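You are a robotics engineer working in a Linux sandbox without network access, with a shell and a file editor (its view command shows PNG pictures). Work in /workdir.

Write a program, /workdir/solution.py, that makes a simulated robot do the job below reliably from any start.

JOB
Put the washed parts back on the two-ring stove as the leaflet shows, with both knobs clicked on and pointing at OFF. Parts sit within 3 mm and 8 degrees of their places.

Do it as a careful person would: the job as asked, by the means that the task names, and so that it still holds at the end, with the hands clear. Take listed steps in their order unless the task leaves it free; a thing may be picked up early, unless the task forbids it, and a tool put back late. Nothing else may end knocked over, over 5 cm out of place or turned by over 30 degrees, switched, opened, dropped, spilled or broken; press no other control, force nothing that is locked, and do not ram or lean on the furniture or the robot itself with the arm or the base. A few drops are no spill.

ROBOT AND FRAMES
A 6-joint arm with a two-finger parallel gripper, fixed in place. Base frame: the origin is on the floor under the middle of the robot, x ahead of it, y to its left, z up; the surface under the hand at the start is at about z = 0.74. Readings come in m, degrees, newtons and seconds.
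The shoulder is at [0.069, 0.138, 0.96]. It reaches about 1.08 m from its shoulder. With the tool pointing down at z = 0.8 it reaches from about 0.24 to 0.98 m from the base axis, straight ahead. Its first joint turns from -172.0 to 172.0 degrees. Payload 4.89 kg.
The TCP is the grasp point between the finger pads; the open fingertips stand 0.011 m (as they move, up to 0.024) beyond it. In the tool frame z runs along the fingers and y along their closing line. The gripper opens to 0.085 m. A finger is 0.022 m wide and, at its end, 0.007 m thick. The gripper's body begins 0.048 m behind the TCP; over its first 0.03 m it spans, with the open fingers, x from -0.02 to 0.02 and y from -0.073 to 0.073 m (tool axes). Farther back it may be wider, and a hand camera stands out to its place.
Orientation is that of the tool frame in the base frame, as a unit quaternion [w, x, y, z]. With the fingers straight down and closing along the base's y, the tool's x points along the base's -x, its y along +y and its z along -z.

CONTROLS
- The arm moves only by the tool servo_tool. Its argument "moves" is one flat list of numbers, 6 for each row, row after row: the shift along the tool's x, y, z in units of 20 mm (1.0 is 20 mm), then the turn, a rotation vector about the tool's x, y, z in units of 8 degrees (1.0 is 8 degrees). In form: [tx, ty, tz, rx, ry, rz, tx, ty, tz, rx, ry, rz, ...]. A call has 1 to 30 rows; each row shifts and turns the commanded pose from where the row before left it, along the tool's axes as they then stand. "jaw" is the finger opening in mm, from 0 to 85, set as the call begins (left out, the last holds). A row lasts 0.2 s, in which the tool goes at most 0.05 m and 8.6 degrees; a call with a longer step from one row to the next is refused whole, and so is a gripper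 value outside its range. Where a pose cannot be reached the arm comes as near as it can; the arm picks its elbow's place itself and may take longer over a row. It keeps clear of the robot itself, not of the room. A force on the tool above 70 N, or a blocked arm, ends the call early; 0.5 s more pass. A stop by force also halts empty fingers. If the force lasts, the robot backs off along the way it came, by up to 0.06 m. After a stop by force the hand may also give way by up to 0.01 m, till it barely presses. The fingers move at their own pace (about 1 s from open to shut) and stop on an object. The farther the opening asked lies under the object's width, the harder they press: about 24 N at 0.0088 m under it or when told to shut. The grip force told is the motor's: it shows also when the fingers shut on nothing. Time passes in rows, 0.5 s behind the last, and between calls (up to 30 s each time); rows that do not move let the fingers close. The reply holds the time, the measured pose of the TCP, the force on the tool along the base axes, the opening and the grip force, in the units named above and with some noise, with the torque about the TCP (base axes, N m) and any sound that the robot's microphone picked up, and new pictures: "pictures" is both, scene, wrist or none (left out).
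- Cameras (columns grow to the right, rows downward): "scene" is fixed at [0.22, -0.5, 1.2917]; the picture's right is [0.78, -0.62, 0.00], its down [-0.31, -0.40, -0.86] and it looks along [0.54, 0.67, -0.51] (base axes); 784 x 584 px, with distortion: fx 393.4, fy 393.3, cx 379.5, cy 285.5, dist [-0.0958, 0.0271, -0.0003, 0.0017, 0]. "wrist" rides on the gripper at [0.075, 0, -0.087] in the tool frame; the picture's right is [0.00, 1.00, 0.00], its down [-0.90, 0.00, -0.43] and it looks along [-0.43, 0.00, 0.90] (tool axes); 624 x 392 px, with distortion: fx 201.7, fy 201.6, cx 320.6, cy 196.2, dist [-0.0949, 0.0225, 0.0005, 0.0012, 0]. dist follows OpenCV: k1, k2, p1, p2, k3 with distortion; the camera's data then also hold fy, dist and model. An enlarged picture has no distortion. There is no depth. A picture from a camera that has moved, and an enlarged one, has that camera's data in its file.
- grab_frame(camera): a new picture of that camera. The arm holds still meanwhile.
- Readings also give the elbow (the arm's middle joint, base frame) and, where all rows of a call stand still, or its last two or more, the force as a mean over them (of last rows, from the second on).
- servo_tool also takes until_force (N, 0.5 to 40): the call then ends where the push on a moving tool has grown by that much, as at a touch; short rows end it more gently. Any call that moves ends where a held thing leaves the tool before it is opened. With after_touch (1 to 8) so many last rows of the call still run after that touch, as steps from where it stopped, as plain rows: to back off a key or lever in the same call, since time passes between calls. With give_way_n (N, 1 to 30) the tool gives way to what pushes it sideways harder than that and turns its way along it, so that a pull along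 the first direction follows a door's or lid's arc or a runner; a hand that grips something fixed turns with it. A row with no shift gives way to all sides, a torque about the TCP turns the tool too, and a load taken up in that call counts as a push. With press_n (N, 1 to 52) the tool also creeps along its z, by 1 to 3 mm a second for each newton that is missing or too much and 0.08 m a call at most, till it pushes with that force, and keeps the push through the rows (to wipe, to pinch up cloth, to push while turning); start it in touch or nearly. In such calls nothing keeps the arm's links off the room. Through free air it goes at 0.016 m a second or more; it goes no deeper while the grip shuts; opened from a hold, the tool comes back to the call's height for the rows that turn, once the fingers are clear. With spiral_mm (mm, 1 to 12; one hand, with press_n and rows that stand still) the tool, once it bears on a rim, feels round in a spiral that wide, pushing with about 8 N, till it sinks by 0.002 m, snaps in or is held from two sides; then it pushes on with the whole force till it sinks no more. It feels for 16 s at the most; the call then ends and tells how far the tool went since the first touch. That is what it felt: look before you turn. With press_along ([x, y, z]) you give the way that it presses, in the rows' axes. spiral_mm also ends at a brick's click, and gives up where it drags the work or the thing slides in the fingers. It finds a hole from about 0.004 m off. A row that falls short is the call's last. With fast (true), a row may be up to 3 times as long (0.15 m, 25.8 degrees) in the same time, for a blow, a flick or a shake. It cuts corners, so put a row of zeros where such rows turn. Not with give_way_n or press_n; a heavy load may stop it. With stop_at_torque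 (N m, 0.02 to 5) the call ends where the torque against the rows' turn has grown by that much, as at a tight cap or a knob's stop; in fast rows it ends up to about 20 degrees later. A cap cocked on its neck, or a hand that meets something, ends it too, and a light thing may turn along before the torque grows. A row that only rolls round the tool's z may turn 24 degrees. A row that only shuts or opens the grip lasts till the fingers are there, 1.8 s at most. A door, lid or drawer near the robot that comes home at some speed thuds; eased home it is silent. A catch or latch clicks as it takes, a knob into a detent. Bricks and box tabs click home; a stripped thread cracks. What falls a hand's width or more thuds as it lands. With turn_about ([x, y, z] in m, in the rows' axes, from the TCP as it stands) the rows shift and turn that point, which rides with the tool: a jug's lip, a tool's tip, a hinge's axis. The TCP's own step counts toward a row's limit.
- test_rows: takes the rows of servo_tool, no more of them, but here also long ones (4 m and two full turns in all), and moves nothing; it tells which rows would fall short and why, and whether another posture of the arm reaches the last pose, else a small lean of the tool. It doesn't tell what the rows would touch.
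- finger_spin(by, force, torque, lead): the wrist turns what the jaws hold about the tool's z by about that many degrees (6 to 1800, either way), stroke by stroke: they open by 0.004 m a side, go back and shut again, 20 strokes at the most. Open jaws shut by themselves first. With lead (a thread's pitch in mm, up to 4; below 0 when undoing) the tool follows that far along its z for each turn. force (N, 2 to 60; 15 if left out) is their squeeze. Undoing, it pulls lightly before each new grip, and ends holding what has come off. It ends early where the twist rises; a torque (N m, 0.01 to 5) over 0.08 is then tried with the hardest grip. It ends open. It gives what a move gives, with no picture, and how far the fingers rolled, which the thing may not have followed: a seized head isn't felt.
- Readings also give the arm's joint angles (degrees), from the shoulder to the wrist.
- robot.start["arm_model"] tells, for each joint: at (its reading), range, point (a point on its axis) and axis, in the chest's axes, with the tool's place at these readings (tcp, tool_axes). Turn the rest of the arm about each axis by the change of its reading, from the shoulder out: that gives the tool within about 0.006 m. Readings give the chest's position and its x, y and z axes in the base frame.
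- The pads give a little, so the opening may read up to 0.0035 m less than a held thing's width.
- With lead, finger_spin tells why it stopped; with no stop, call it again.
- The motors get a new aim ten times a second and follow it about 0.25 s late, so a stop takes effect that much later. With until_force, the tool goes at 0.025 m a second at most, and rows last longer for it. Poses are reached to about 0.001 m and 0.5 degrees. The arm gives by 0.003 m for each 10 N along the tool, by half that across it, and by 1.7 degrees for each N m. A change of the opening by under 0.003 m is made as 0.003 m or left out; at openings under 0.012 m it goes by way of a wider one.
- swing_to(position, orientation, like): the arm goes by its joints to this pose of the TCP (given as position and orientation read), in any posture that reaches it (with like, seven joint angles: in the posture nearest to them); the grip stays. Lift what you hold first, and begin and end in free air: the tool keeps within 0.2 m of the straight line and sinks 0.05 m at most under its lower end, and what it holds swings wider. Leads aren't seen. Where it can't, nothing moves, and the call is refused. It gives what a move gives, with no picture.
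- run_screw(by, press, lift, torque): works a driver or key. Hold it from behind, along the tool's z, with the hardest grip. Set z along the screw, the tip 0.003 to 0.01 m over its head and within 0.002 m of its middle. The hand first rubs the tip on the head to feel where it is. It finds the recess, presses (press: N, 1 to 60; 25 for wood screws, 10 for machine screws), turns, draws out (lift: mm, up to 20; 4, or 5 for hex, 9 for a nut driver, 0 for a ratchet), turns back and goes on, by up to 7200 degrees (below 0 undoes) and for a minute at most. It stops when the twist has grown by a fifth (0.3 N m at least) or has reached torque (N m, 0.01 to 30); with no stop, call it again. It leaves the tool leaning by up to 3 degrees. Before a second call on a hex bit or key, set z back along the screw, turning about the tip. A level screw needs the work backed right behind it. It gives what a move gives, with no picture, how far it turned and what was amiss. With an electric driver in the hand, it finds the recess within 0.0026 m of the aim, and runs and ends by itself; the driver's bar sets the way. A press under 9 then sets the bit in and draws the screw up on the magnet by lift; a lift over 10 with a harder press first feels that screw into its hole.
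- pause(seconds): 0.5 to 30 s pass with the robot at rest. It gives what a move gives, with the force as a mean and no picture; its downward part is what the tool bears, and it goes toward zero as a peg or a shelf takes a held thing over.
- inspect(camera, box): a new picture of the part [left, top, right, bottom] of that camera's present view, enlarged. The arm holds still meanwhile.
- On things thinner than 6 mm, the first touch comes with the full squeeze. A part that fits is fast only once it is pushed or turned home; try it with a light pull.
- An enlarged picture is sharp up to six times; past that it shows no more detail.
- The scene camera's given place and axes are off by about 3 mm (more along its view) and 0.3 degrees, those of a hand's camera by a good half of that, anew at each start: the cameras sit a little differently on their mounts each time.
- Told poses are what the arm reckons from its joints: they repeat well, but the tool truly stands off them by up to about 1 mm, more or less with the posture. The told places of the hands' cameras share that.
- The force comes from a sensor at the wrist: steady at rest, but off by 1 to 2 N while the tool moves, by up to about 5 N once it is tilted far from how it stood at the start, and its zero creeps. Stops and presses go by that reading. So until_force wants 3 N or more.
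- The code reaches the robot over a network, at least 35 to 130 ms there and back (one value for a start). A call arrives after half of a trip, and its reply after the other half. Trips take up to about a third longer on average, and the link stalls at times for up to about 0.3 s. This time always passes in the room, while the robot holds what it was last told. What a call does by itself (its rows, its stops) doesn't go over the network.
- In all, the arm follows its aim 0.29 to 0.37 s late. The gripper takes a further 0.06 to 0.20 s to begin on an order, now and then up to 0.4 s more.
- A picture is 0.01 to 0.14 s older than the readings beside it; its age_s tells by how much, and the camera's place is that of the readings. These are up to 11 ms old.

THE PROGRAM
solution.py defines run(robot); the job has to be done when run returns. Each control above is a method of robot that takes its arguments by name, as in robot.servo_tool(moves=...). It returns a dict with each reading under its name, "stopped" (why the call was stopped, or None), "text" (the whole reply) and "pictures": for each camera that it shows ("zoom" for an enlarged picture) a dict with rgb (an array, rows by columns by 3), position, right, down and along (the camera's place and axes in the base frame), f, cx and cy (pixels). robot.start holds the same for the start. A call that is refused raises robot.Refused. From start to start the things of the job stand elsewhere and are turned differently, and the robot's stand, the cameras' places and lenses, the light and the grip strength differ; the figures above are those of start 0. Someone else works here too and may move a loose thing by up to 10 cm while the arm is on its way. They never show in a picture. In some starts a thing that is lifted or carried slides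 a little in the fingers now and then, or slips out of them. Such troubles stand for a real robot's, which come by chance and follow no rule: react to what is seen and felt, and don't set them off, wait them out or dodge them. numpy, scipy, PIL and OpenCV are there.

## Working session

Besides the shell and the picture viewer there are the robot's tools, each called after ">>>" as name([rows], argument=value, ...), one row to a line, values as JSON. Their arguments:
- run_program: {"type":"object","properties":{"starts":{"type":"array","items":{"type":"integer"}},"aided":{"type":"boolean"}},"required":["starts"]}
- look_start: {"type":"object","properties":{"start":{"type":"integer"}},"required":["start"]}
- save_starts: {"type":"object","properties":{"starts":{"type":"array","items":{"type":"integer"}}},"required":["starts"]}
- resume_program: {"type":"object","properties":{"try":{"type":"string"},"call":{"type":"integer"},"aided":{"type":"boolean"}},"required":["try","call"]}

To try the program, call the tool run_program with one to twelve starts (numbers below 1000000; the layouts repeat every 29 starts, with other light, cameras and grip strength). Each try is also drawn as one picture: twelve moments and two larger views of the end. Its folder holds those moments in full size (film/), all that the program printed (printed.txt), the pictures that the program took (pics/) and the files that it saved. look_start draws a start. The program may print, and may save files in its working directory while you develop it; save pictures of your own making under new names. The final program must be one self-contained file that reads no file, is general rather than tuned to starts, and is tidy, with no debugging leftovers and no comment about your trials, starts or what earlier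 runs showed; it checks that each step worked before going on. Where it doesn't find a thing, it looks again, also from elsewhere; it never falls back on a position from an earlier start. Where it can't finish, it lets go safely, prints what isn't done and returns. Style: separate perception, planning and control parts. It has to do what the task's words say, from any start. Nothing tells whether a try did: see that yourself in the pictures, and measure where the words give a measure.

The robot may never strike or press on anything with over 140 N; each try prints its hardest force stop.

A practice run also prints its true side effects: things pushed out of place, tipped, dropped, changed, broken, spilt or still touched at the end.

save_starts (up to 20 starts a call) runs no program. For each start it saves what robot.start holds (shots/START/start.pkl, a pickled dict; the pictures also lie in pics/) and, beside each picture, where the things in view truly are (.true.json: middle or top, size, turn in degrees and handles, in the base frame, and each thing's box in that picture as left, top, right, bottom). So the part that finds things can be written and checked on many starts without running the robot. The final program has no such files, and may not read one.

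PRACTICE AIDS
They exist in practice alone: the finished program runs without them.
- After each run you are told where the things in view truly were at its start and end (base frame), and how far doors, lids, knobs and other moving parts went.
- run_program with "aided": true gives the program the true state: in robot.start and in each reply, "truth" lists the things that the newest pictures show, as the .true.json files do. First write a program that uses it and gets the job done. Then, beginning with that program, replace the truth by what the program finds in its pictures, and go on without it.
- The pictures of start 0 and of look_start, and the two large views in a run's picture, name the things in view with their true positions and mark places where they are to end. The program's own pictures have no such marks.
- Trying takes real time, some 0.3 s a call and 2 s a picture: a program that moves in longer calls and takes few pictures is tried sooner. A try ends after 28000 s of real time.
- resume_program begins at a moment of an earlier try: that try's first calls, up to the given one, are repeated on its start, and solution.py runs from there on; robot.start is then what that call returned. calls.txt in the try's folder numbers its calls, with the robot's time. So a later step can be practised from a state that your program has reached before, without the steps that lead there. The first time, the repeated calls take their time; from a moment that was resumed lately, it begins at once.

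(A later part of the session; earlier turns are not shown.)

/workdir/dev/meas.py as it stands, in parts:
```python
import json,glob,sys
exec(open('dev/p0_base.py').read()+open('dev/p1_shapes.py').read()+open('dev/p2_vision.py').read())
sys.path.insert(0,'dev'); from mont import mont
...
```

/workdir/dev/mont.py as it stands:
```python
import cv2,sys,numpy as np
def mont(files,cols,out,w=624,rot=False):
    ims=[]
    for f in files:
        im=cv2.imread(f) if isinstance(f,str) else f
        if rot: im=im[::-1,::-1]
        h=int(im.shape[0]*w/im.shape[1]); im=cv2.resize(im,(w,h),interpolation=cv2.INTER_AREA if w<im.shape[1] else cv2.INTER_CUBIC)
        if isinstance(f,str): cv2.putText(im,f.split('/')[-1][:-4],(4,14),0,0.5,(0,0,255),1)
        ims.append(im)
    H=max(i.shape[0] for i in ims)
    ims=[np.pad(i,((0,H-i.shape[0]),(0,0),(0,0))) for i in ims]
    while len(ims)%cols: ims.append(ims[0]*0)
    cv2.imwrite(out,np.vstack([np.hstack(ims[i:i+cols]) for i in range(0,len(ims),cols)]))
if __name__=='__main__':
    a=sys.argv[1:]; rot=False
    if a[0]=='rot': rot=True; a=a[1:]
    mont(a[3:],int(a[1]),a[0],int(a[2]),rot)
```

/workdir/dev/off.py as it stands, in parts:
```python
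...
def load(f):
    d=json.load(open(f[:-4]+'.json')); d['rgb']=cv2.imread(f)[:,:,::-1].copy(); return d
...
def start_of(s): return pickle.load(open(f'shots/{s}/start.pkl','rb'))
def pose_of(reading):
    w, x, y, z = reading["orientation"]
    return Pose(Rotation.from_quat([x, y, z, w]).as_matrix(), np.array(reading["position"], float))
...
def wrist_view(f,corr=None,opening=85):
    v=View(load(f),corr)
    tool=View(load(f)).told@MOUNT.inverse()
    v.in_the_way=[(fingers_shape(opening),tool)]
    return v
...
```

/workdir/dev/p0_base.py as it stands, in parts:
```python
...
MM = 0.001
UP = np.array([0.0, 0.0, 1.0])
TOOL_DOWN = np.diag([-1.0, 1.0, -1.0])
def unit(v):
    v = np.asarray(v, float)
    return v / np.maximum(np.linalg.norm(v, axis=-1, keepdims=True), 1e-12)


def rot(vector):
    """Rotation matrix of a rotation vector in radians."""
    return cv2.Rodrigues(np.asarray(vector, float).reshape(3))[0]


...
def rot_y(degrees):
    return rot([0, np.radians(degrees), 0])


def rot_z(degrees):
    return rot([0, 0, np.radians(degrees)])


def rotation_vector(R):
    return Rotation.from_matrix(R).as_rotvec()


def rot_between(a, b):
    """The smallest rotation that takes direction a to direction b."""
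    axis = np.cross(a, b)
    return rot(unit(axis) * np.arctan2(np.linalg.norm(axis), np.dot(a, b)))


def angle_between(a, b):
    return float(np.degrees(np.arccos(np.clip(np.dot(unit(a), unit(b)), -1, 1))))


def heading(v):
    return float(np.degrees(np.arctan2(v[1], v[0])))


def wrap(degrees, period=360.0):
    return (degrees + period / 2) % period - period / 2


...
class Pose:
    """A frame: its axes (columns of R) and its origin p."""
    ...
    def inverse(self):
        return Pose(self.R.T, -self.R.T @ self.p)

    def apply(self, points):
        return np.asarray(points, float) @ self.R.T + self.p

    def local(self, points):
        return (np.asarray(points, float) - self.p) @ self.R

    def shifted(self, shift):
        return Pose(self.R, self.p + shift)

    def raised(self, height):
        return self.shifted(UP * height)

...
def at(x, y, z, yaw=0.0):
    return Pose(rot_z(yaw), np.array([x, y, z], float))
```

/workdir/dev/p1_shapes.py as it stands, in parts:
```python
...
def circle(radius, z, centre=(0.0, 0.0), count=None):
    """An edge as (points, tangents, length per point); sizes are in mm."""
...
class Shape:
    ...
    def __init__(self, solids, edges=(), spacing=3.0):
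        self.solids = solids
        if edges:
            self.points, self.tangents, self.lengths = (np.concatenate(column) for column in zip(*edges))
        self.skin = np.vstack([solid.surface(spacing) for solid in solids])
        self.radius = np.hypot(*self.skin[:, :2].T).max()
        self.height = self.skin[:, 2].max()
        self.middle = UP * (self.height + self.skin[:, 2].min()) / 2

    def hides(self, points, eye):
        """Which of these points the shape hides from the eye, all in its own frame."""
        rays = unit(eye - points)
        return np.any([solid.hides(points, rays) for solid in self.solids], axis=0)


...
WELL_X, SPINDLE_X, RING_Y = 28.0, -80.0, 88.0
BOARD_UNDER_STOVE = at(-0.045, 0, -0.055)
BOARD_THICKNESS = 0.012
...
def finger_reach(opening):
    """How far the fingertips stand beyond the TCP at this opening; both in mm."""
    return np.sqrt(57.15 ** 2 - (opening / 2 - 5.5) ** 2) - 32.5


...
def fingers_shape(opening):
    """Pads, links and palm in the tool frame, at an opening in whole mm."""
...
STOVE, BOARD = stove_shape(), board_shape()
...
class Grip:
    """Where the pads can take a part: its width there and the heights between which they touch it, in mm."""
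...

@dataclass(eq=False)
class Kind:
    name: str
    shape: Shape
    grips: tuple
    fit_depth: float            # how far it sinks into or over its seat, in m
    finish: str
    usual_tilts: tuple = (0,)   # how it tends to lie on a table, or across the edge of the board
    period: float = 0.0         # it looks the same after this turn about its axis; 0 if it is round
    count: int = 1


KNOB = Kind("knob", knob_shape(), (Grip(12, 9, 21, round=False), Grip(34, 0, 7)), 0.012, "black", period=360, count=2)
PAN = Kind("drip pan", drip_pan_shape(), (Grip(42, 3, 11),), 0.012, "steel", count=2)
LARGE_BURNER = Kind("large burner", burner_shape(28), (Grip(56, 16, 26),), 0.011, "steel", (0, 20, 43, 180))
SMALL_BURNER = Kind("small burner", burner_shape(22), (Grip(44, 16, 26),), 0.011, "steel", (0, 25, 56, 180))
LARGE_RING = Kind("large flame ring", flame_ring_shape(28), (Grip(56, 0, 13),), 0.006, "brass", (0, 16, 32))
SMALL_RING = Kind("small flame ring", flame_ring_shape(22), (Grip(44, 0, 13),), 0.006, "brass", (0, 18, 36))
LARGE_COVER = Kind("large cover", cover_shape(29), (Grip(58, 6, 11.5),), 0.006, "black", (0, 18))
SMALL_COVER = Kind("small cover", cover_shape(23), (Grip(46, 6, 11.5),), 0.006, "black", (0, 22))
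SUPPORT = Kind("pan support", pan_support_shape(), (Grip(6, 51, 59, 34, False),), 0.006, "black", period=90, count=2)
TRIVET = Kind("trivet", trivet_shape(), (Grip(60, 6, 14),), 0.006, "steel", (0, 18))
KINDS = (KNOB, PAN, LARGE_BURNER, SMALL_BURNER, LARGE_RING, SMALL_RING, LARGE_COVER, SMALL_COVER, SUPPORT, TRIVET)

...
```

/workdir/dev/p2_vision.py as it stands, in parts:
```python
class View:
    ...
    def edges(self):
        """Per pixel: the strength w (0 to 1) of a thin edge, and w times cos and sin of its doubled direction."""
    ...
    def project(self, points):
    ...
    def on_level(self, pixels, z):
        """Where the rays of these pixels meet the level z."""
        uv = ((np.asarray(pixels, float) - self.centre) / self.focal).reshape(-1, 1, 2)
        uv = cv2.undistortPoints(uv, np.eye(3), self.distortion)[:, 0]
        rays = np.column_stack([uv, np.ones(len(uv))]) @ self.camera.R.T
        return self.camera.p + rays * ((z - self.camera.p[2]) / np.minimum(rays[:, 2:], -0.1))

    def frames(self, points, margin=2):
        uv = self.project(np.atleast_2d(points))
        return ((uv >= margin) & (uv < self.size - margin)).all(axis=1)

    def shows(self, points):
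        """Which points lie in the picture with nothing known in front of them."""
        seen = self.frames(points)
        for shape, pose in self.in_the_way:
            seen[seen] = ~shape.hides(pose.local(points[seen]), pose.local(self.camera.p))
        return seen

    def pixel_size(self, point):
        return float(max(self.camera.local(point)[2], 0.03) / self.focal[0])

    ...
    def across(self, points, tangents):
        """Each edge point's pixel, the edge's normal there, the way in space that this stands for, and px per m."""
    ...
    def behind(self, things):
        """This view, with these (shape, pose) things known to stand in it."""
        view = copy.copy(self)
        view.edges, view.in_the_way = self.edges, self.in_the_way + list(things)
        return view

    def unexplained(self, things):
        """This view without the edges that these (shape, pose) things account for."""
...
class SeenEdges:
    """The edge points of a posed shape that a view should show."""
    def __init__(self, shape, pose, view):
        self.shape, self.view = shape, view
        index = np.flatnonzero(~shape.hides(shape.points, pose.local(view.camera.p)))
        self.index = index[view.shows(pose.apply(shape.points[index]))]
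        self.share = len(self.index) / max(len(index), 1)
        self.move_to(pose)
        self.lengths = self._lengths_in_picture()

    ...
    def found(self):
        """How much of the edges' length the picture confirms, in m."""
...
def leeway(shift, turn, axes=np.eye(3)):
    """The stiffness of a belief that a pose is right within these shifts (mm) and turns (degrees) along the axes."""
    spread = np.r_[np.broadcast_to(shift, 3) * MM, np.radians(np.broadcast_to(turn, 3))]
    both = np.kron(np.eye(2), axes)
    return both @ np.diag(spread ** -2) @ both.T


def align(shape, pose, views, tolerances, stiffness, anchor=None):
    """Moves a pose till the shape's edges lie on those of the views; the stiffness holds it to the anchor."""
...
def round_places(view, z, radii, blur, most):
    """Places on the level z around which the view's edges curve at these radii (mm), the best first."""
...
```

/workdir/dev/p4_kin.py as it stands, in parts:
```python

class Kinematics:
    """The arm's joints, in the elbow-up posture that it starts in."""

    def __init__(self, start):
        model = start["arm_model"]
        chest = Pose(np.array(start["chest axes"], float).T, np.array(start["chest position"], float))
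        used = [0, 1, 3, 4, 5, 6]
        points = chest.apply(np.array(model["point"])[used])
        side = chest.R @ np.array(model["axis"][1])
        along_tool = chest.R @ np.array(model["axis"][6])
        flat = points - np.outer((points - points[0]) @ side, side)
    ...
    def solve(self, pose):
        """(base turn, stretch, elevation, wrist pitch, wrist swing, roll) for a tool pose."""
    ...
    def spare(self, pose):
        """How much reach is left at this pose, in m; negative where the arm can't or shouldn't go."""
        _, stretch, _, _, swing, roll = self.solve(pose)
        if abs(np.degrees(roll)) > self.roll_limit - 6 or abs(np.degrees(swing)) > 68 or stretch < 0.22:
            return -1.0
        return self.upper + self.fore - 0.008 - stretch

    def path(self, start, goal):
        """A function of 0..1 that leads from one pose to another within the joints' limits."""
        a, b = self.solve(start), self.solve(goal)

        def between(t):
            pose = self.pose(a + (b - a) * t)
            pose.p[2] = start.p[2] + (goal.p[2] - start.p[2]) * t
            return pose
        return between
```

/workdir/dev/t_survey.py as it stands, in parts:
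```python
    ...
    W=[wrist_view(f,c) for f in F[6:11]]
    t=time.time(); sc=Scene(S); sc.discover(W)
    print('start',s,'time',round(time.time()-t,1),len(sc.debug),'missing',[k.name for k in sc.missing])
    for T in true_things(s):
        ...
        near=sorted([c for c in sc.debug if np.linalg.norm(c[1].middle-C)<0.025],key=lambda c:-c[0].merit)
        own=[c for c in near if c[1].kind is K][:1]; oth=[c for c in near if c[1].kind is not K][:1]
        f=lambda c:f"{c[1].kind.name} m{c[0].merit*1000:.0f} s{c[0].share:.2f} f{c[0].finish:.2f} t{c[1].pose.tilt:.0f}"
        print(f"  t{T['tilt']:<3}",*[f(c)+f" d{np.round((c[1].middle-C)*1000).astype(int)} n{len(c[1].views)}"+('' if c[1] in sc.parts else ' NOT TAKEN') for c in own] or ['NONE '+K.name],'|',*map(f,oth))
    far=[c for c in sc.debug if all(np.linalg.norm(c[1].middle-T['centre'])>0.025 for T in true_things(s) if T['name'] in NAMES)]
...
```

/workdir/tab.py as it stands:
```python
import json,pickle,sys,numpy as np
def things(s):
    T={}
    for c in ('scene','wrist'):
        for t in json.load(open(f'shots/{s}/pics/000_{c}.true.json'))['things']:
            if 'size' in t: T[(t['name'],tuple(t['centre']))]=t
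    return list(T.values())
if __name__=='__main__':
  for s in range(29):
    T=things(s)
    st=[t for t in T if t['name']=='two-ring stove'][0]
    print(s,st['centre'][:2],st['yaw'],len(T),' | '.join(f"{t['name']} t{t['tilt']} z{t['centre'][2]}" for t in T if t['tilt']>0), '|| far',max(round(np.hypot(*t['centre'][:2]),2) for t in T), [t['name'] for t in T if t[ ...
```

View /tmp/a.png

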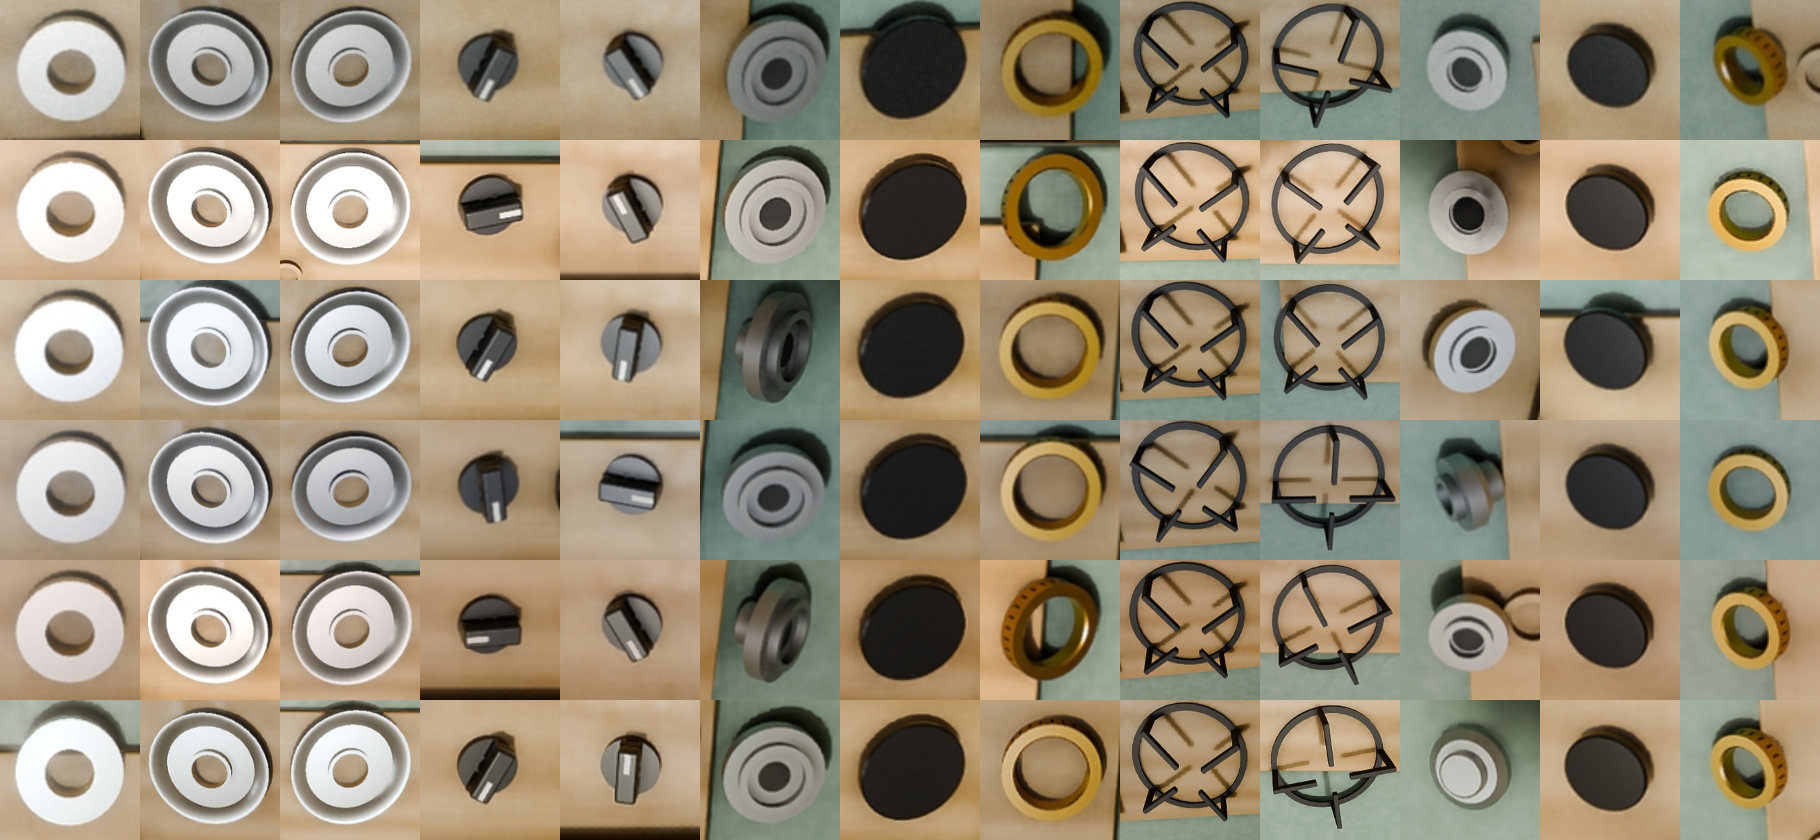

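```bash
cd /workdir && python3 - <<'E'
s=open('dev/p2_vision.py').read()
s=s.replace("""        index = np.flatnonzero(~shape.hides(shape.points, pose.local(view.camera.p)))
        self.index = index[view.shows(pose.apply(shape.points[index]))]
        self.share = len(self.index) / max(len(index), 1)
""","""        index = np.flatnonzero(view.frames(pose.apply(shape.points)))
        index = index[~shape.hides(shape.points[index], pose.local(view.camera.p))]
        self.index = index[view.shows(pose.apply(shape.points[index]))]
""")
open('dev/p2_vision.py','w').write(s)
s=open('dev/p1_shapes.py').read()
s=s.replace('''        rays = unit(eye - points)
        return np.any([solid.hides(points, rays) for solid in self.solids], axis=0)
''','''        rays, off = unit(eye - points), self.middle - points
        nearest = off - rays * np.maximum((off * rays).sum(axis=1), 0)[:, None]
        hidden = np.linalg.norm(nearest, axis=1) < self.bound
        if hidden.any():
            hidden[hidden] = np.any([solid.hides(points[hidden], rays[hidden]) for solid in self.solids], axis=0)
        return hidden


class Assembly:
    """Posed shapes that are looked for as one."""

    def __init__(self, members):
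        self.members, self.middle = members, np.zeros(3)
        self.points = np.vstack([pose.apply(shape.points) for shape, pose in members])
        self.tangents = np.vstack([shape.tangents @ pose.R.T for shape, pose in members])
        self.lengths = np.concatenate([shape.lengths for shape, _ in members])

    def hides(self, points, eye):
        return np.any([shape.hides(pose.local(points), pose.local(eye)) for shape, pose in self.members], axis=0)
''')
s=s.replace('''        self.height = self.skin[:, 2].max()
        self.middle = UP * (self.height + self.skin[:, 2].min()) / 2
''','''        self.middle = UP * (self.skin[:, 2].max() + self.skin[:, 2].min()) / 2
        self.bound = np.linalg.norm(self.skin - self.middle, axis=1).max() + MM
''')
s=s.replace("Grip(6, 51, 59, 34, False)","Grip(6, 51, 59, 33, False)")
a=s.index('@dataclass(eq=False)\nclass Seat')
s=s[:a]+'''@dataclass(eq=False)
class Seat:
    kind: Kind
    side: str
    pose: Pose                  # in the stove's frame

    @property
    def name(self):
        return f"{self.side} {self.kind.name}"


def leaflet_steps():
    """The seats in the leaflet's order. The knobs point back, at OFF; the supports' arms run diagonally."""
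    steps = (((KNOB, KNOB), SPINDLE_X, 2.3, 0), ((PAN, PAN), WELL_X, 0, 0),
             ((LARGE_BURNER, SMALL_BURNER), WELL_X, 1, 0), ((LARGE_RING, SMALL_RING), WELL_X, 27, 0),
             ((LARGE_COVER, SMALL_COVER), WELL_X, 34, 0), ((SUPPORT, SUPPORT), WELL_X, 0, 45),
             ((None, TRIVET), WELL_X, 53, 0))
    return [Seat(kind, side, at(x * MM, y * MM, z * MM, yaw)) for kinds, x, z, yaw in steps
            for kind, side, y in zip(kinds, ("left", "right"), (RING_Y, -RING_Y)) if kind]


SEATS = leaflet_steps()
'''
open('dev/p1_shapes.py','w').write(s)
E
cat > dev/p3_scene.py <<'E'


class Relief:
    """The height of everything known, on a grid of 1 mm in the stove's frame."""
    LOW, HIGH = np.array([-0.45, -0.75]), np.array([0.5, 0.75])

    def __init__(self, frame, floor):
        self.frame, self.floor = frame, floor
        self.heights = np.full(np.round((self.HIGH - self.LOW) / MM).astype(int), floor, np.float32)

    def _cells(self, points):
        cells = np.round((self.frame.local(points)[..., :2] - self.LOW) / MM).astype(int)
        return tuple(np.moveaxis(np.clip(cells, 0, np.array(self.heights.shape) - 1), -1, 0))

    def _with_heights(self, heights):
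        relief = copy.copy(self)
        relief.heights = heights
        return relief

    def with_things(self, things):
        marks = np.full_like(self.heights, self.floor)
        for shape, pose in things:
            points = pose.apply(shape.skin)
            np.maximum.at(marks, self._cells(points), points[:, 2])
        marks = cv2.morphologyEx(marks, cv2.MORPH_CLOSE, np.ones((5, 5), np.uint8))
        return self._with_heights(np.maximum(self.heights, marks))

    def with_wall(self, xs, ys, top):
        heights = self.heights.copy()
        low, high = np.round((np.column_stack([xs, ys]) - self.LOW) / MM).astype(int).clip(0)
        heights[low[0]:high[0], low[1]:high[1]] = top
        return self._with_heights(heights)

    def grown(self, margin):
        """The relief with everything wider by this many mm."""
        brush = cv2.getStructuringElement(cv2.MORPH_ELLIPSE, (2 * margin + 1, 2 * margin + 1))
        return self._with_heights(cv2.dilate(self.heights, brush))

    def under(self, points):
        return self.heights[self._cells(points)]

    def clearance(self, points):
        """How far these points can sink before one of them touches."""
        return float((points[:, 2] - self.under(points)).min())


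@dataclass(eq=False)
class Part:
    kind: Kind
    pose: Pose
    views: list                 # the latest pictures that show it in this pose
    seat: Seat = None

    @property
    def thing(self):
        return self.kind.shape, self.pose

    @property
    def middle(self):
        return self.pose.apply(self.kind.shape.middle)


class Evidence:
    """How well some views bear out that a part of a kind lies in a pose."""

    def __init__(self, kind, pose, views):
        seen = [SeenEdges(kind.shape, pose, view) for view in views]
        self.found = np.mean([edges.found() for edges in seen])
        self.expected = np.mean([edges.lengths.sum() for edges in seen])
        self.finish = np.mean([finish_share(kind, pose, view) for view in views])
        self.share = self.found / max(self.expected, 0.03)
        self.merit = (self.found - 0.6 * (self.expected - self.found)) * self.finish
        self.convincing = self.share > 0.5 and self.finish > 0.55


def finish_share(kind, pose, view):
    """The share of the part's outline in the picture that has the colour of its finish."""
    skin = pose.apply(kind.shape.skin)
    pixels = np.round(view.project(skin[view.shows(skin)])).astype(int)
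    if len(pixels) < 20:
        return 0.0
    (left, top), (right, bottom) = pixels.min(axis=0), pixels.max(axis=0) + 1
    mask = np.zeros((bottom - top + 40, right - left + 40), np.uint8)
    mask[pixels[:, 1] - top + 20, pixels[:, 0] - left + 20] = 1
    gap = 2 * min(int(2.2 * MM / view.pixel_size(pose.p)), 12) + 3
    mask = cv2.erode(cv2.dilate(mask, np.ones((gap, gap), np.uint8)), np.ones((gap + 2, gap + 2), np.uint8))
    colours = view.rgb[top:bottom, left:right][mask[20:-20, 20:-20] > 0].astype(float)
    if len(colours) < 20:
        return 0.0
    red, green, blue = colours.T
    bright = colours.max(axis=1)
    grey = np.ptp(colours, axis=1) < 0.25 * bright + 10
    fits = {"brass": (red - blue > 0.45 * red) & (red > 0.9 * green), "steel": grey,
            "black": (grey & (bright < 175)) | (bright < 75)}
    return float(fits[kind.finish].mean())


def with_mark_ahead(kind, pose, views):
    """A knob's pose, turned round if its white mark shows at the other end."""
    if kind is not KNOB:
        return pose
    mark = np.array([(x, 0, 23) for x in range(6, 13)]) * MM
    other = pose @ at(0, 0, 0, 180)
    contrast = [view.colours(other.apply(mark)).mean() - view.colours(pose.apply(mark)).mean() for view in views]
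    return other if np.mean(contrast) > 20 else pose


def fit_part(kind, pose, views):
    """Aligns a part that lies about here. One view says little about height, so that is held."""
    height = 1.0 if len(views) == 1 else 5.0
    pose = align(kind.shape, pose, views, (2.5, 1.5, 1.0, 0.6), leeway((8, 8, height), (6, 6, 15)))
    return with_mark_ahead(kind, pose, views)


def fit_resting(kind, pose, views, ground):
    """Aligns a part once more, level if it nearly is, and resting on the ground if it nearly does."""
    shape, middle = kind.shape, pose.apply(kind.shape.middle)
    tilt = 6.0
    if pose.tilt < 5 and shape.radius * np.radians(pose.tilt) < 3 * MM:
        R, tilt = rot_between(pose.axis, UP) @ pose.R, 0.05
        pose = Pose(R, middle - R @ shape.middle)
    gap = ground.clearance(pose.apply(shape.skin))
    height = 3.0
    if abs(gap) < 5 * MM:
        sight = middle - views[0].camera.p
        pose, height = pose.shifted(-gap * sight / sight[2]), 0.15
    return align(shape, pose, views, (1.0, 0.6), leeway((3, 3, height), (tilt, tilt, 10)))


def fit_held(kind, held, tool, view):
    """The part's pose in the tool frame. It may have slid or pivoted between the pads since it lay at `held`."""
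    trials = []
    for sag, pivot in itertools.product((0, 5 * MM, 10 * MM), (0, -12, 12)):
        guess = (tool @ Pose(rot_y(pivot), np.zeros(3)) @ held).raised(-sag)
        pose = align(kind.shape, guess, [view], (3, 2, 1.2, 0.7), leeway((4, 0.7, 3), (2, 8, 2), tool.R))
        trials.append((Evidence(kind, pose, [view]).merit, pose))
    pose = max(trials, key=lambda trial: trial[0])[1]
    expected = tool @ held
    if np.linalg.norm((pose.p - expected.p)) < 2.5 * MM and angle_between(pose.axis, expected.axis) < 4:
        pose = align(kind.shape, pose, [view], (0.7, 0.4), leeway((1.0, 0.4, 0.3), (0.7, 1.0, 0.7), tool.R), expected)
    pose = with_mark_ahead(kind, pose, [view])
    return tool.inverse() @ pose, Evidence(kind, pose, [view])


def misfit(kind, pose, target):
    """How far a part is from a target pose: (mm, degrees)."""
    off = target.inverse() @ pose
    turn = abs(wrap(heading(off.R[:, 0]), kind.period)) if kind.period else 0.0
    return np.linalg.norm(off.apply(kind.shape.middle) - kind.shape.middle) / MM, max(off.tilt, turn)


@functools.lru_cache(maxsize=None)
def attitudes(kind, thorough):
    """Rotations in which to look for a part, so close together that its rim moves by under 1 cm between them."""
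    step = np.degrees(9 * MM / kind.shape.radius)
    tilts = kind.usual_tilts
    if thorough:
        tilts = [*np.arange(0, 36, step), 180] if kind.shape.radius > 0.05 else np.linspace(0, 180, int(180 / step) + 1)
    spins = np.linspace(0, kind.period, int(kind.period / step) + 1, endpoint=False)
    return [rot_z(azimuth) @ rot_y(tilt) @ rot_z(spin - azimuth) for tilt in tilts for spin in spins for azimuth in
            np.linspace(0, 360, int(360 * np.sin(np.radians(tilt)) / step) + 1, endpoint=False)]


class Finder:
    """Tries parts in many attitudes at the round places of one view."""
    BINS = 8

    def __init__(self, view, ground):
        self.view, self.ground = view, ground
        self.pixel = view.pixel_size(view.on_level(view.size / 2, ground.floor + 0.02)[0])
        w, c, s = np.moveaxis(view.edges, -1, 0)
        width = max(1.3 * MM / self.pixel, 1.0)
        layers = []
        for doubled in np.arange(self.BINS) * 2 * np.pi / self.BINS:
            layer = w * (np.maximum(c * np.cos(doubled) + s * np.sin(doubled), 0) / (w + 1e-6)) ** 4
            layers.append(np.minimum(cv2.GaussianBlur(layer, (0, 0), width) * width * 3, 1))
        self.layers = np.array(layers)

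    def resting(self, shape, R, pixel):
        """The pose in which the shape rests on the ground with its middle at this pixel."""
        skin, z = (shape.skin[::7] - shape.middle) @ R.T, self.ground.floor + 0.09
        for _ in range(2):
            middle = self.view.on_level(pixel, z)[0]
            z -= self.ground.clearance(skin + middle)
        return Pose(R, self.view.on_level(pixel, z)[0] - R @ shape.middle)

    def best_shift(self, shape, R, pixel):
        """How well the shape fits in this attitude near the pixel, and at which pixel best."""
        pose = self.resting(shape, R, pixel)
        index = np.arange(0, len(shape.points), 3)
        index = index[~shape.hides(shape.points[index], pose.local(self.view.camera.p))]
        uv, normal, _, _ = self.view.across(pose.apply(shape.points[index]), shape.tangents[index] @ R.T)
        bins = np.round(np.arctan2(normal[:, 1], normal[:, 0]) / np.pi * self.BINS).astype(int) % self.BINS
        steps = np.arange(-7, 8) * max(1.5 * MM, shape.radius / 25) / self.pixel
        u, v = (np.clip(np.round(uv[:, i, None] + steps).astype(int), 0, self.view.size[i] - 1) for i in (0, 1))
        support = self.layers[bins[:, None, None], v[:, None, :], u[:, :, None]]
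        scores = np.tensordot(shape.lengths[index], support - 0.3, 1)
        i, j = np.unravel_index(scores.argmax(), scores.shape)
        return scores[i, j], pixel + [steps[i], steps[j]]

    def guesses(self, place, kind, thorough):
        """The likeliest poses for a part of this kind at a round place."""
        pixel = self.view.project(place)
        tried = [(*self.best_shift(kind.shape, R, pixel), R) for R in attitudes(kind, thorough)]
        best = sorted(tried, key=lambda trial: -trial[0])[:6 if thorough else 3]
        if not any(trial is tried[0] for trial in best):
            best.append(tried[0])
        return [self.resting(kind.shape, R, pixel) for score, pixel, R in best if score > 0]


class Scene:
    """What is known of the stove, its board and the parts."""

    def __init__(self, stove):
        self.stove, self.board, self.parts = stove, stove @ BOARD_UNDER_STOVE, []
        self.furniture = [(STOVE, self.stove), (BOARD, self.board)]
        self.fixed = Relief(stove, self.board.p[2] - BOARD_THICKNESS).with_things(self.furniture)
        self.last_seen = {}

    def loose(self, kind):
        return [part for part in self.parts if part.kind is kind and not part.seat]

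    def filled(self, seat):
        return any(part.seat is seat for part in self.parts)

    def missing(self):
        return [kind for kind in KINDS if sum(part.kind is kind for part in self.parts) < kind.count]

    def forget(self, part):
        self.parts.remove(part)
        self.last_seen[part.kind] = part.middle

    def relief(self, without=()):
        return self.fixed.with_things(part.thing for part in self.parts if part not in without)

    def among_others(self, view, part=None):
        return view.behind([(STOVE, self.stove)] + [other.thing for other in self.parts if other is not part])

    def stove_in(self, view):
        """The stove's pose as this view has it, which takes out the arm's small errors; None if it isn't there."""
        built = Assembly([(STOVE, at(0, 0, 0))] + [(part.kind.shape, self.stove.inverse() @ part.pose)
                                                   for part in self.parts if part.seat])
        pose = align(built, self.stove, [view], (2, 1.2, 0.7, 0.5), leeway(1.0, (0.02, 0.02, 0.1)))
        seen = SeenEdges(built, pose, view)
        return pose if seen.found() > 0.35 * max(seen.lengths.sum(), 0.1) else None

    def review(self, view):
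        """Refits the loose parts that the view shows well, and forgets those that are no longer there."""
        for part in [part for part in self.parts if not part.seat]:
            sight = self.among_others(view, part)
            outline = part.pose.apply(part.kind.shape.points)
            if not view.frames(outline).any() or sight.shows(outline).mean() < 0.7:
                continue
            pose = fit_part(part.kind, part.pose, [sight])
            if not Evidence(part.kind, pose, [sight]).convincing:
                self.forget(part)
                continue
            views = [sight] + part.views[:2]
            joint = fit_part(part.kind, pose, views)
            if Evidence(part.kind, joint, [sight]).share > 0.85 * Evidence(part.kind, pose, [sight]).share and \
                    Evidence(part.kind, joint, views).convincing:
                pose, part.views = joint, views
            else:
                part.views = [sight]
            part.pose = fit_resting(part.kind, pose, part.views, self.relief(without=[part]))

    def discover(self, views, thorough=False):
        """Adds the missing parts that these views show."""
        known = self.furniture + [part.thing for part in self.parts]
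        views = [self.among_others(view).unexplained(known) for view in views]
        ground, missing = self.relief(), self.missing()
        guesses = [(seat.kind, self.stove @ seat.pose) for seat in SEATS if thorough and seat.kind in missing]
        for wide in (False, True):
            kinds = [kind for kind in missing if (kind is SUPPORT) == wide]
            for place, finder in self._round_places(views, ground, wide) if kinds else ():
                guesses += [(kind, pose) for kind in kinds for pose in finder.guesses(place, kind, thorough)]
        candidates = [self._weigh(kind, pose, views) for kind, pose in guesses]
        self.debug = candidates
        for _, evidence, part in sorted(filter(None, candidates), key=lambda candidate: -candidate[0]):
            if evidence.convincing and part.kind in self.missing() and not self._crowded(part):
                part.pose = fit_resting(part.kind, part.pose, part.views, ground)
                self.parts.append(part)

    @staticmethod
    def _round_places(views, ground, wide):
        """Each round place once, with the finder of the view that has it nearest to its middle."""
        radii, blur, most = ((66, 69, 72, 75), 5, 3) if wide else (range(12, 32, 2), 3, 12)
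        places = []
        for view in views:
            finder = Finder(view, ground)
            for place in round_places(view, ground.floor + 0.02, radii, blur, most):
                places.append((np.abs(view.project(place) / view.size - 0.5).max(), place, finder))
        kept = []
        for _, place, finder in sorted(places, key=lambda entry: entry[0]):
            if all(np.linalg.norm(place - other) > 0.012 for other, _ in kept):
                kept.append((place, finder))
        return kept

    @staticmethod
    def _weigh(kind, pose, views):
        """(rank, evidence, part) for a guess. A tilted ring can look like a level one; the level one is likelier."""
        shares = [view.shows(pose.apply(kind.shape.points[::5])).mean() for view in views]
        if max(shares) < 0.5:
            return None
        views = [view for view, share in zip(views, shares) if share >= min(0.9, max(shares))]
        pose = fit_part(kind, pose, views)
        evidence = Evidence(kind, pose, views)
        return evidence.merit * (1.1 if pose.tilt < 6 else 1.0), evidence, Part(kind, pose, views)

    def _crowded(self, part):
        """Whether this part would take up room that a known one has."""
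        for other in self.parts:
            radii = part.kind.shape.radius, other.kind.shape.radius
            room = 0.7 * sum(radii) if max(radii) < 0.05 or min(radii) > 0.05 else 0.012
            if not other.seat and np.linalg.norm(part.middle - other.middle) < room:
                return True
        return False
E
python3 - <<'E'
s=open('/workdir/dev/t_survey.py').read()
s=s.replace("sc.discover(W)","sc.discover(W); sc.debug=[c[1:] for c in sc.debug if c]").replace("sc.missing]","sc.missing()]")
s=s.replace("own=[c for c in near if c[1].kind is K][:1]","own=([c for c in near if c[1] in sc.parts and c[1].kind is K]+[c for c in near if c[1].kind is K])[:1]")
s=s.replace("""        print(f"  t{T""","""        if not own or own[0][1] not in sc.parts or own[0][0].share<0.7 or own[0][0].finish<0.75 or np.abs(own[0][1].middle-C).max()>0.0025 or abs(own[0][1].pose.tilt-T['tilt'])>3 or (oth and oth[0][0].merit>0.55*own[0][0].merit) or (K is KNOB and abs(wrap(heading(own[0][1].pose.R[:,0])-T['yaw']-90))>4): print(f"  t{T""")
open('/workdir/dev/t_survey.py','w').write(s)
E
python3 dev/t_survey.py 0 1 5 & python3 dev/t_survey.py 6 11 17 > /tmp/o2; wait; cat /tmp/o2
```

```text
start 0 time 11.7 349 missing []
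   false: ['large burner m16 s0.43 f0.84 t46', 'small burner m15 s0.45 f0.97 t58', 'small burner m11 s0.48 f0.51 t57']
start 1 time 10.9 308 missing []
   false: ['small burner m10 s0.45 f0.53 t63', 'small flame ring m5 s0.41 f0.70 t16', 'small flame ring m5 s0.41 f0.78 t34']
start 5 time 13.7 387 missing []
  t43  large burner m137 s0.62 f1.00 t44 d[-1  0 -1] n2 | large cover m57 s0.52 f1.00 t31
   false: ['small cover m1 s0.39 f0.10 t23', 'large cover m0 s0.38 f0.18 t17', 'small flame ring m-0 s0.35 f0.06 t44']
start 6 time 11.4 359 missing []
  t0   large flame ring m198 s0.82 f0.72 t0 d[0 0 0] n1 | small flame ring m51 s0.64 f0.51 t11
  t56  small burner m78 s0.60 f0.97 t57 d[0 1 0] n2 | small flame ring m-0 s0.25 f0.00 t36
   false: ['knob m36 s0.47 f1.00 t11', 'knob m28 s0.45 f1.00 t9', 'small cover m27 s0.48 f0.99 t29']
start 11 time 11.2 355 missing []
  t43  large burner m148 s0.69 f0.99 t43 d[ 0  0 -1] n1 | small burner m37 s0.47 f0.98 t32
  t0   small burner m144 s0.68 f0.97 t1 d[0 1 0] n2 | small cover m56 s0.66 f0.65 t8
   false: ['small burner m18 s0.58 f0.46 t59', 'small burner m12 s0.48 f0.59 t60', 'small cover m9 s0.43 f0.85 t26']
start 17 time 11.2 345 missing []
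   false: ['small cover m-0 s0.23 f0.01 t3', 'small cover m-1 s0.30 f0.03 t22', 'small cover m-1 s0.36 f0.17 t20']
```

```bash
cd /workdir && python3 - <<'E'
s=open('dev/p4_kin.py').read()
s=s.replace('''    def path(self, start, goal):''','''    def bulk(self, pose):
        """Points on the undersides of the wrist's housings and of the forearm."""
        turn, stretch, elevation, pitch, _, _ = self.solve(pose)
        R = rot([0, 0, turn])
        bend = np.arccos(np.clip((self.upper ** 2 + stretch ** 2 - self.fore ** 2) / (2 * self.upper * stretch), -1, 1))
        elbow = self.base + self.upper * R @ [np.cos(elevation + bend), 0, np.sin(elevation + bend)]
        end = self.base + stretch * R @ [np.cos(elevation), 0, np.sin(elevation)]
        wrist = pose.p - self.hand * pose.axis
        centres = np.vstack([np.linspace(wrist, end + self.offset * R[:, 1], 3), [end + self.offset / 2 * R[:, 1]],
                             np.linspace(end, elbow, 7)[:5]])
        return (centres[:, None] + HOUSING).reshape(-1, 3)

    def path(self, start, goal):''')
s=s.replace('''

class Kinematics:''','''

HOUSING = np.vstack([circle(58 * np.sin(a), -58 * np.cos(a), count=int(22 * np.sin(a)) + 1)[0]
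                     for a in np.radians([0, 20, 40, 65, 90])])


class Kinematics:''',1)
open('dev/p4_kin.py','w').write(s)
E
cat > dev/p5_plan.py <<'E'


def straight(start, goal):
    turn = rotation_vector(start.R.T @ goal.R)
    return lambda t: Pose(start.R @ rot(turn * t), start.p + (goal.p - start.p) * t)


@functools.lru_cache(maxsize=None)
def hand_points(opening):
    """The hand's skin in the tool frame: the fingers, and the rest."""
    skin = fingers_shape(opening).skin
    return skin[skin[:, 2] > -20 * MM], np.vstack([skin[skin[:, 2] <= -20 * MM][::3], HAND_BODY.skin])


@dataclass(frozen=True)
class Hold:
    """One way to have a part between the pads."""
    grip: Grip
    spin: float                 # of the closing line, about the part's axis
    lean: float                 # of the tool, about the closing line
    depth: float                # how far the fingertips reach past the middle of the grip, in mm
    aside: float                # how far the middle of the grip is from that of the pads, in mm
    gap: int                    # between each open finger and the part, in mm

    @property
    def opening(self):
        return int(self.grip.width + 2 * self.gap)

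    @property
    def tool(self):
        """The tool's pose in the part's frame."""
        R = rot_y(self.lean) @ TOOL_DOWN
        contact = np.array([self.grip.off_centre, 0, (self.grip.low + self.grip.high) / 2])
        tcp = contact - R @ [self.aside, 0, finger_reach(self.grip.width) - self.depth]
        return at(0, 0, 0, self.spin) @ Pose(R, tcp * MM)

    @property
    def touch(self):
        """How long the line is along which each pad touches the part, in mm."""
        along = np.linspace(-0.5, 0.5, 21) * (self.grip.high - self.grip.low)
        sin, cos = np.sin(np.radians(self.lean)), np.cos(np.radians(self.lean))
        on_pad = (np.abs(self.aside + along * sin) < 10) & (-along * cos < self.depth)
        return on_pad.mean() * (self.grip.high - self.grip.low)

    def fouls(self, shape):
        """Whether the hand would meet the part anywhere but at the grip."""
        x, y, z = np.abs(self.tool.local(shape.skin) / MM).T[0], *(self.tool.local(shape.skin) / MM).T[1:]
        y, tip = np.abs(y), finger_reach(self.grip.width)
        beside = (x < 13) & (y > self.grip.width / 2 + 0.7) & (y < self.opening / 2 + 16) & (z < tip + 1.9)
        return bool((beside | ((x < 24) & (z < -25))).any())


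@functools.lru_cache(maxsize=None)
def holds_of(kind, widest_lean):
    """(cost, hold) for all sound holds of a kind, with the closing line along the part's y."""
    holds = []
    for rank, grip in enumerate(kind.grips):
        half = (grip.high - grip.low) / 2
        for lean, depth, aside, gap in itertools.product(range(-widest_lean, widest_lean + 1, 10),
                                                         np.arange(half + 5, -1, -1.0), (0, 4, -4), (9, 5)):
            hold = Hold(grip, 0, lean, depth, aside, gap)
            if hold.touch >= 4.4 and not hold.fouls(kind.shape):
                shallow = 0.25 * (half + 5 - depth) + 1.5 * max(0.0, 4 - depth)
                holds.append((30 * rank + shallow + (abs(lean) / 12) ** 2 + 0.6 * abs(aside) + 4 * (gap < 9), hold))
    return holds


@dataclass
class Pick:
    hold: Hold
    tool: Pose
    way_in: np.ndarray          # the direction, against which the hand comes in
    direct: bool                # whether the part can go on its seat in this hold

    @property
    def look(self):
        return self.tool.shifted(-0.07 * self.tool.axis)


class Room:
    """Tells where the hand fits, with a wide and a narrow margin to all but the given parts."""
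    MARGINS = {9: 5, 5: 2}

    def __init__(self, scene, kinematics, without=()):
        self.kinematics = kinematics
        top = scene.stove.p[2]
        relief = scene.relief(without).with_wall((0.2, 0.5), (-0.3, 0.3), top + 0.22)
        relief = relief.with_wall((-0.45, 0.5), (0.61, 0.75), top + 0.3).with_wall((-0.45, 0.5), (-0.75, -0.61), top + 0.3)
        self.reliefs = {gap: relief.grown(margin) for gap, margin in self.MARGINS.items()}
        self.relief = self.reliefs[max(self.MARGINS)]

    def headroom(self, tool, opening, gap=9):
        """How far the hand could sink from this pose, less its margins."""
        fingers, body = hand_points(opening)
        room = self.reliefs[gap].clearance(tool.apply(fingers)) - 1.9 * MM
        if room < 0:
            return room
        return min(room, self.relief.clearance(np.vstack([tool.apply(body), self.kinematics.bulk(tool)])) - 6 * MM)

    def admits(self, tool, grip, gap):
        """Whether the hand can come down to this pose, and open and shut there."""
        if min(self.kinematics.spare(tool), self.kinematics.spare(tool.raised(0.06))) < 0:
            return False
        return all(self.headroom(tool, int(grip.width + 2 * g), gap) >= 0 for g in (0, gap))


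class Planner:
    """Chooses viewpoints, holds and ways that the arm can reach without touching anything."""
    STEEPEST = 56

    def __init__(self, scene, kinematics):
        self.scene, self.kinematics = scene, kinematics

    def route(self, start, goal, opening, load=None):
        """Paths that lead up, across and down. The load is a part and its pose in the hand."""
        room = Room(self.scene, self.kinematics)
        across = self.kinematics.path(start, goal)
        points = np.vstack(hand_points(opening) + ((load[1].apply(load[0].shape.skin),) if load else ()))
        level = -np.inf
        for tool in map(across, np.linspace(0, 1, 40)):
            swept = np.vstack([tool.apply(points), self.kinematics.bulk(tool)])
            over_loose = swept[:, 2].min() - self.scene.board.p[2] - 0.045
            level = max(level, tool.p[2] + 0.022 - min(room.relief.clearance(swept), over_loose))
        first, last = (pose.raised(max(0.0, level - pose.p[2])) for pose in (start, goal))
        return [straight(start, first), self.kinematics.path(first, last), straight(last, goal)]

    def pick(self, part, seat, tool_now):
        """The best way to take a part: straight to its seat if there is one, else to where it can lie better."""
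        here = Room(self.scene, self.kinematics, [part])
        there = self._room_at(seat, [part])
        known = {}
        for hold, tool, way_in in self._picks(part, 50, here, tool_now):
            key = hold if part.kind.period else replace(hold, spin=0)
            if key not in known:
                known[key] = any(there.admits(pose @ hold.tool, hold.grip, hold.gap) for pose in self._seatings(seat))
            if known[key]:
                return Pick(hold, tool, way_in, True)
        spots = self._free_spots(part.kind, here)
        for tilt in range(0, 91, 10):
            known = {}
            for hold, tool, way_in in self._picks(part, 140, here, tool_now, tilt):
                key = hold if part.kind.period else replace(hold, spin=0)
                if key not in known:
                    known[key] = self._rest(part.kind, hold, hold.tool.inverse(), [tilt], spots, here)
                if known[key]:
                    return Pick(hold, tool, way_in, False)
        return None

    def place(self, kind, hold, held, seat, tool_now):
        """(the part's pose on the seat, finger gap) for the part as it lies in the hand, or None."""
        room = self._room_at(seat, [])
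        roll = self.kinematics.solve(tool_now)[5]

        def effort(pose):
            tool = pose @ held.inverse()
            return abs(self.kinematics.solve(tool)[5] - roll) + 0.3 * abs(self.kinematics.solve(tool)[5])

        for gap, lift in ((9, 0.0), (5, 0.0), (5, 1.5 * MM)):
            for pose in sorted(self._seatings(seat), key=effort):
                if room.admits((pose @ held.inverse()).raised(lift), hold.grip, gap):
                    return pose, gap
        return None

    def set_down(self, kind, hold, held):
        """The most upright pose in which the held part can be put on a free spot, or None."""
        room = Room(self.scene, self.kinematics)
        return self._rest(kind, hold, held, range(0, 181, 10), self._free_spots(kind, room), room)

    def _picks(self, part, widest_lean, room, tool_now, tilt_after=0):
        """The holds that the hand can get on the part, the best first."""
        kind, pose, options = part.kind, part.pose, []
        downhill = heading(pose.R.T @ UP)
        roll_now = self.kinematics.solve(tool_now)[5]
        holds = [entry for entry in holds_of(kind, widest_lean) if abs(entry[1].lean) <= self.STEEPEST + tilt_after]
        for (grip, lean), group in itertools.groupby(holds, lambda entry: (entry[1].grip, entry[1].lean)):
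            group = list(group)
            for spin in downhill + np.arange(0, 360, 15) if grip.round else np.arange(0, 360, min(kind.period, 180)):
                tool = pose @ replace(group[0][1], spin=spin).tool
                steep, slope = 180 - tool.tilt, abs(90 - angle_between(tool.R[:, 1], UP))
                if steep <= self.STEEPEST and slope <= 30 and self.kinematics.spare(tool) > -0.01:
                    roll = self.kinematics.solve(tool)[5]
                    cost = (steep / 16) ** 2 + (slope / 6) ** 2 + 0.4 * abs(roll - roll_now) + 0.2 * abs(roll)
                    options += [(cost + own, spin, hold) for own, hold in group]
        for _, spin, hold in sorted(options, key=lambda option: option[0]):
            hold = replace(hold, spin=spin)
            tool = pose @ hold.tool
            way_in = unit(UP - tool.R[:, 1] * tool.R[2, 1])
            if room.admits(tool, hold.grip, hold.gap) and \
                    room.headroom(tool.shifted(0.02 * way_in), hold.opening, hold.gap) >= 0:
                yield hold, tool, way_in

    def _seatings(self, seat):
        """The poses that all count as this seat."""
        return [self.scene.stove @ seat.pose @ at(0, 0, 0, yaw) for yaw in np.arange(0, 360, seat.kind.period or 15)]

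    def _room_at(self, seat, without):
        """Parts of the same stack that are narrower than the grip can't meet the pads."""
        inside = [part for part in self.scene.parts if part.seat and np.allclose(part.seat.pose.p[:2], seat.pose.p[:2])
                  and 2 * part.kind.shape.radius / MM < seat.kind.grips[0].width - 1.5]
        return Room(self.scene, self.kinematics, without + inside)

    def _free_spots(self, kind, room):
        """Places on the board with the most bare wood around them."""
        level = self.scene.board.p[2]
        around = ndimage.distance_transform_edt(np.abs(room.relief.heights[::5, ::5] - level) < MM) * 5 * MM
        cells = np.argwhere((around == ndimage.maximum_filter(around, 9)) & (around > kind.shape.bound))
        spots = self.scene.stove.apply([(*(Relief.LOW + cell * 5 * MM), level - self.scene.stove.p[2]) for cell in cells]
                                       or np.zeros((0, 3)))
        merit = [min(around[tuple(cell)], 0.075) - 0.3 * max(0.0, np.linalg.norm(spot[:2]) - 0.8)
                 for cell, spot in zip(cells, spots)]
        return spots[np.argsort(merit)[::-1][:4]]

    def _rest(self, kind, hold, held, tilts, spots, room):
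        """A pose on one of the spots for the part in the hand, tilted about the closing line as little as can be."""
        level = at(0, 0, 0, -heading(held.R[1]) + 90).R
        for tilt, spot in itertools.product(tilts, spots):
            turns = [rot_z(yaw) @ rot_y(side * tilt) @ level for yaw in range(0, 360, 30) for side in {1, -1 if tilt else 1}]
            if kind is KNOB:
                turns.sort(key=lambda R: -R[:, 0] @ self.scene.stove.R[:, 0])
            for R in turns:
                skin = (kind.shape.skin - kind.shape.middle) @ R.T
                pose = Pose(R, spot - UP * skin[:, 2].min() - R @ kind.shape.middle)
                tool = pose @ held.inverse()
                if 180 - tool.tilt <= self.STEEPEST and room.admits(tool, hold.grip, hold.gap):
                    return pose
        return None


def lookout(kinematics, mount, target, distance, yaw=0.0, slant=20.0):
    """A tool pose whose camera sees the target from this distance, clear of the fingers."""
    bearing = heading(target - kinematics.base)
    for outward in range(0, 60, 5):
        sight = rot_z(bearing) @ rot_y(-outward) @ rot_z(yaw - bearing) @ rot_y(-slant)
        R = sight @ rot_y(14) @ TOOL_DOWN
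        pose = Pose(R, target + distance * sight[:, 2] - R @ mount.p)
        if kinematics.spare(pose) > 0.02:
            break
    return pose
E
cat > dev/t_plan.py <<'E'
exec(open('dev/off.py').read())
def true_scene(s):
    T=true_things(s); st=[t for t in T if t['name']=='two-ring stove'][0]
    sc=Scene(at(*st['centre'][:2],0.807,st['yaw']+90))
    return sc,T
def simulate(sc,kin,tool,verbose=True):
    pl=Planner(sc,kin); out=[]
    for seat in SEATS:
        for attempt in range(3):
            part=min(sc.loose(seat.kind),key=lambda p:np.linalg.norm(p.middle-(sc.stove@seat.pose).p))
            t=time.time(); pk=pl.pick(part,seat,tool); dt=time.time()-t
            if not pk: out.append(f'{seat.name} NO PICK'); sc.parts.remove(part); break
            h=pk.hold; held=h.tool.inverse(); sc.parts.remove(part)
            odd=h.lean or h.gap<9 or h.aside or not pk.direct or dt>3
            if odd or verbose: out.append(f"{seat.name}(t{part.pose.tilt:.0f}) l{h.lean} d{h.depth} a{h.aside} g{h.gap} st{180-pk.tool.tilt:.0f} {dt:.1f}s{'' if pk.direct else ' STAGE'}")
            if pk.direct:
                r=pl.place(part.kind,h,held,seat,pk.tool)
                if not r: out.append('NO PLACE'); break
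                part.pose=r[0]; part.seat=seat; sc.parts.append(part); tool=r[0]@h.tool; break
            p=pl.set_down(part.kind,h,held); part.pose=p; sc.parts.append(part); tool=p@h.tool
            out.append(f'-> {np.round(sc.stove.local(p.p),2)} t{p.tilt:.0f} st{180-tool.tilt:.0f}')
    return out
if __name__=='__main__':
  for s in map(int,sys.argv[1:]):
    F=sorted(glob.glob(f'runs/011_start{s}/pics/*.png'))
    S,c=(Pose(*x) for x in pickle.load(open(f'/tmp/cal{s}.pkl','rb')))
    sc=Scene(S); sc.discover([wrist_view(f,c) for f in F[6:11]])
    st=start_of(s)
    print(s,' | '.join(simulate(sc,Kinematics(st),pose_of(st),s==1)))
E
python3 dev/t_plan.py 1 0 5 & python3 dev/t_plan.py 6 11 17 > /tmp/o2; wait; cat /tmp/o2
```

```text
Traceback (most recent call last):
  File "/workdir/dev/t_plan.py", line 29, in <module>
    print(s,' | '.join(simulate(sc,Kinematics(st),pose_of(st),s==1)))
                       ~~~~~~~~^^^^^^^^^^^^^^^^^^^^^^^^^^^^^^^^^^^^
  File "/workdir/dev/t_plan.py", line 11, in simulate
    t=time.time(); pk=pl.pick(part,seat,tool); dt=time.time()-t
                      ~~~~~~~^^^^^^^^^^^^^^^^
  File "<string>", line 1154, in pick
  File "<string>", line 1210, in _picks
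  File "<string>", line 1126, in admits
  File "<string>", line 1126, in <genexpr>
  File "<string>", line 1120, in headroom
  File "<string>", line 1011, in bulk
NameError: name 'HOUSING' is not defined
Traceback (most recent call last):
  File "/workdir/dev/t_plan.py", line 29, in <module>
    print(s,' | '.join(simulate(sc,Kinematics(st),pose_of(st),s==1)))
                       ~~~~~~~~^^^^^^^^^^^^^^^^^^^^^^^^^^^^^^^^^^^^
  File "/workdir/dev/t_plan.py", line 11, in simulate
    t=time.time(); pk=pl.pick(part,seat,tool); dt=time.time()-t
                      ~~~~~~~^^^^^^^^^^^^^^^^
  File "<string>", line 1154, in pick
  File "<string>", line 1210, in _picks
  File "<string>", line 1126, in admits
  File "<string>", line 1126, in <genexpr>
  File "<string>", line 1120, in headroom
  File "<string>", line 1011, in bulk
NameError: name 'HOUSING' is not defined
```

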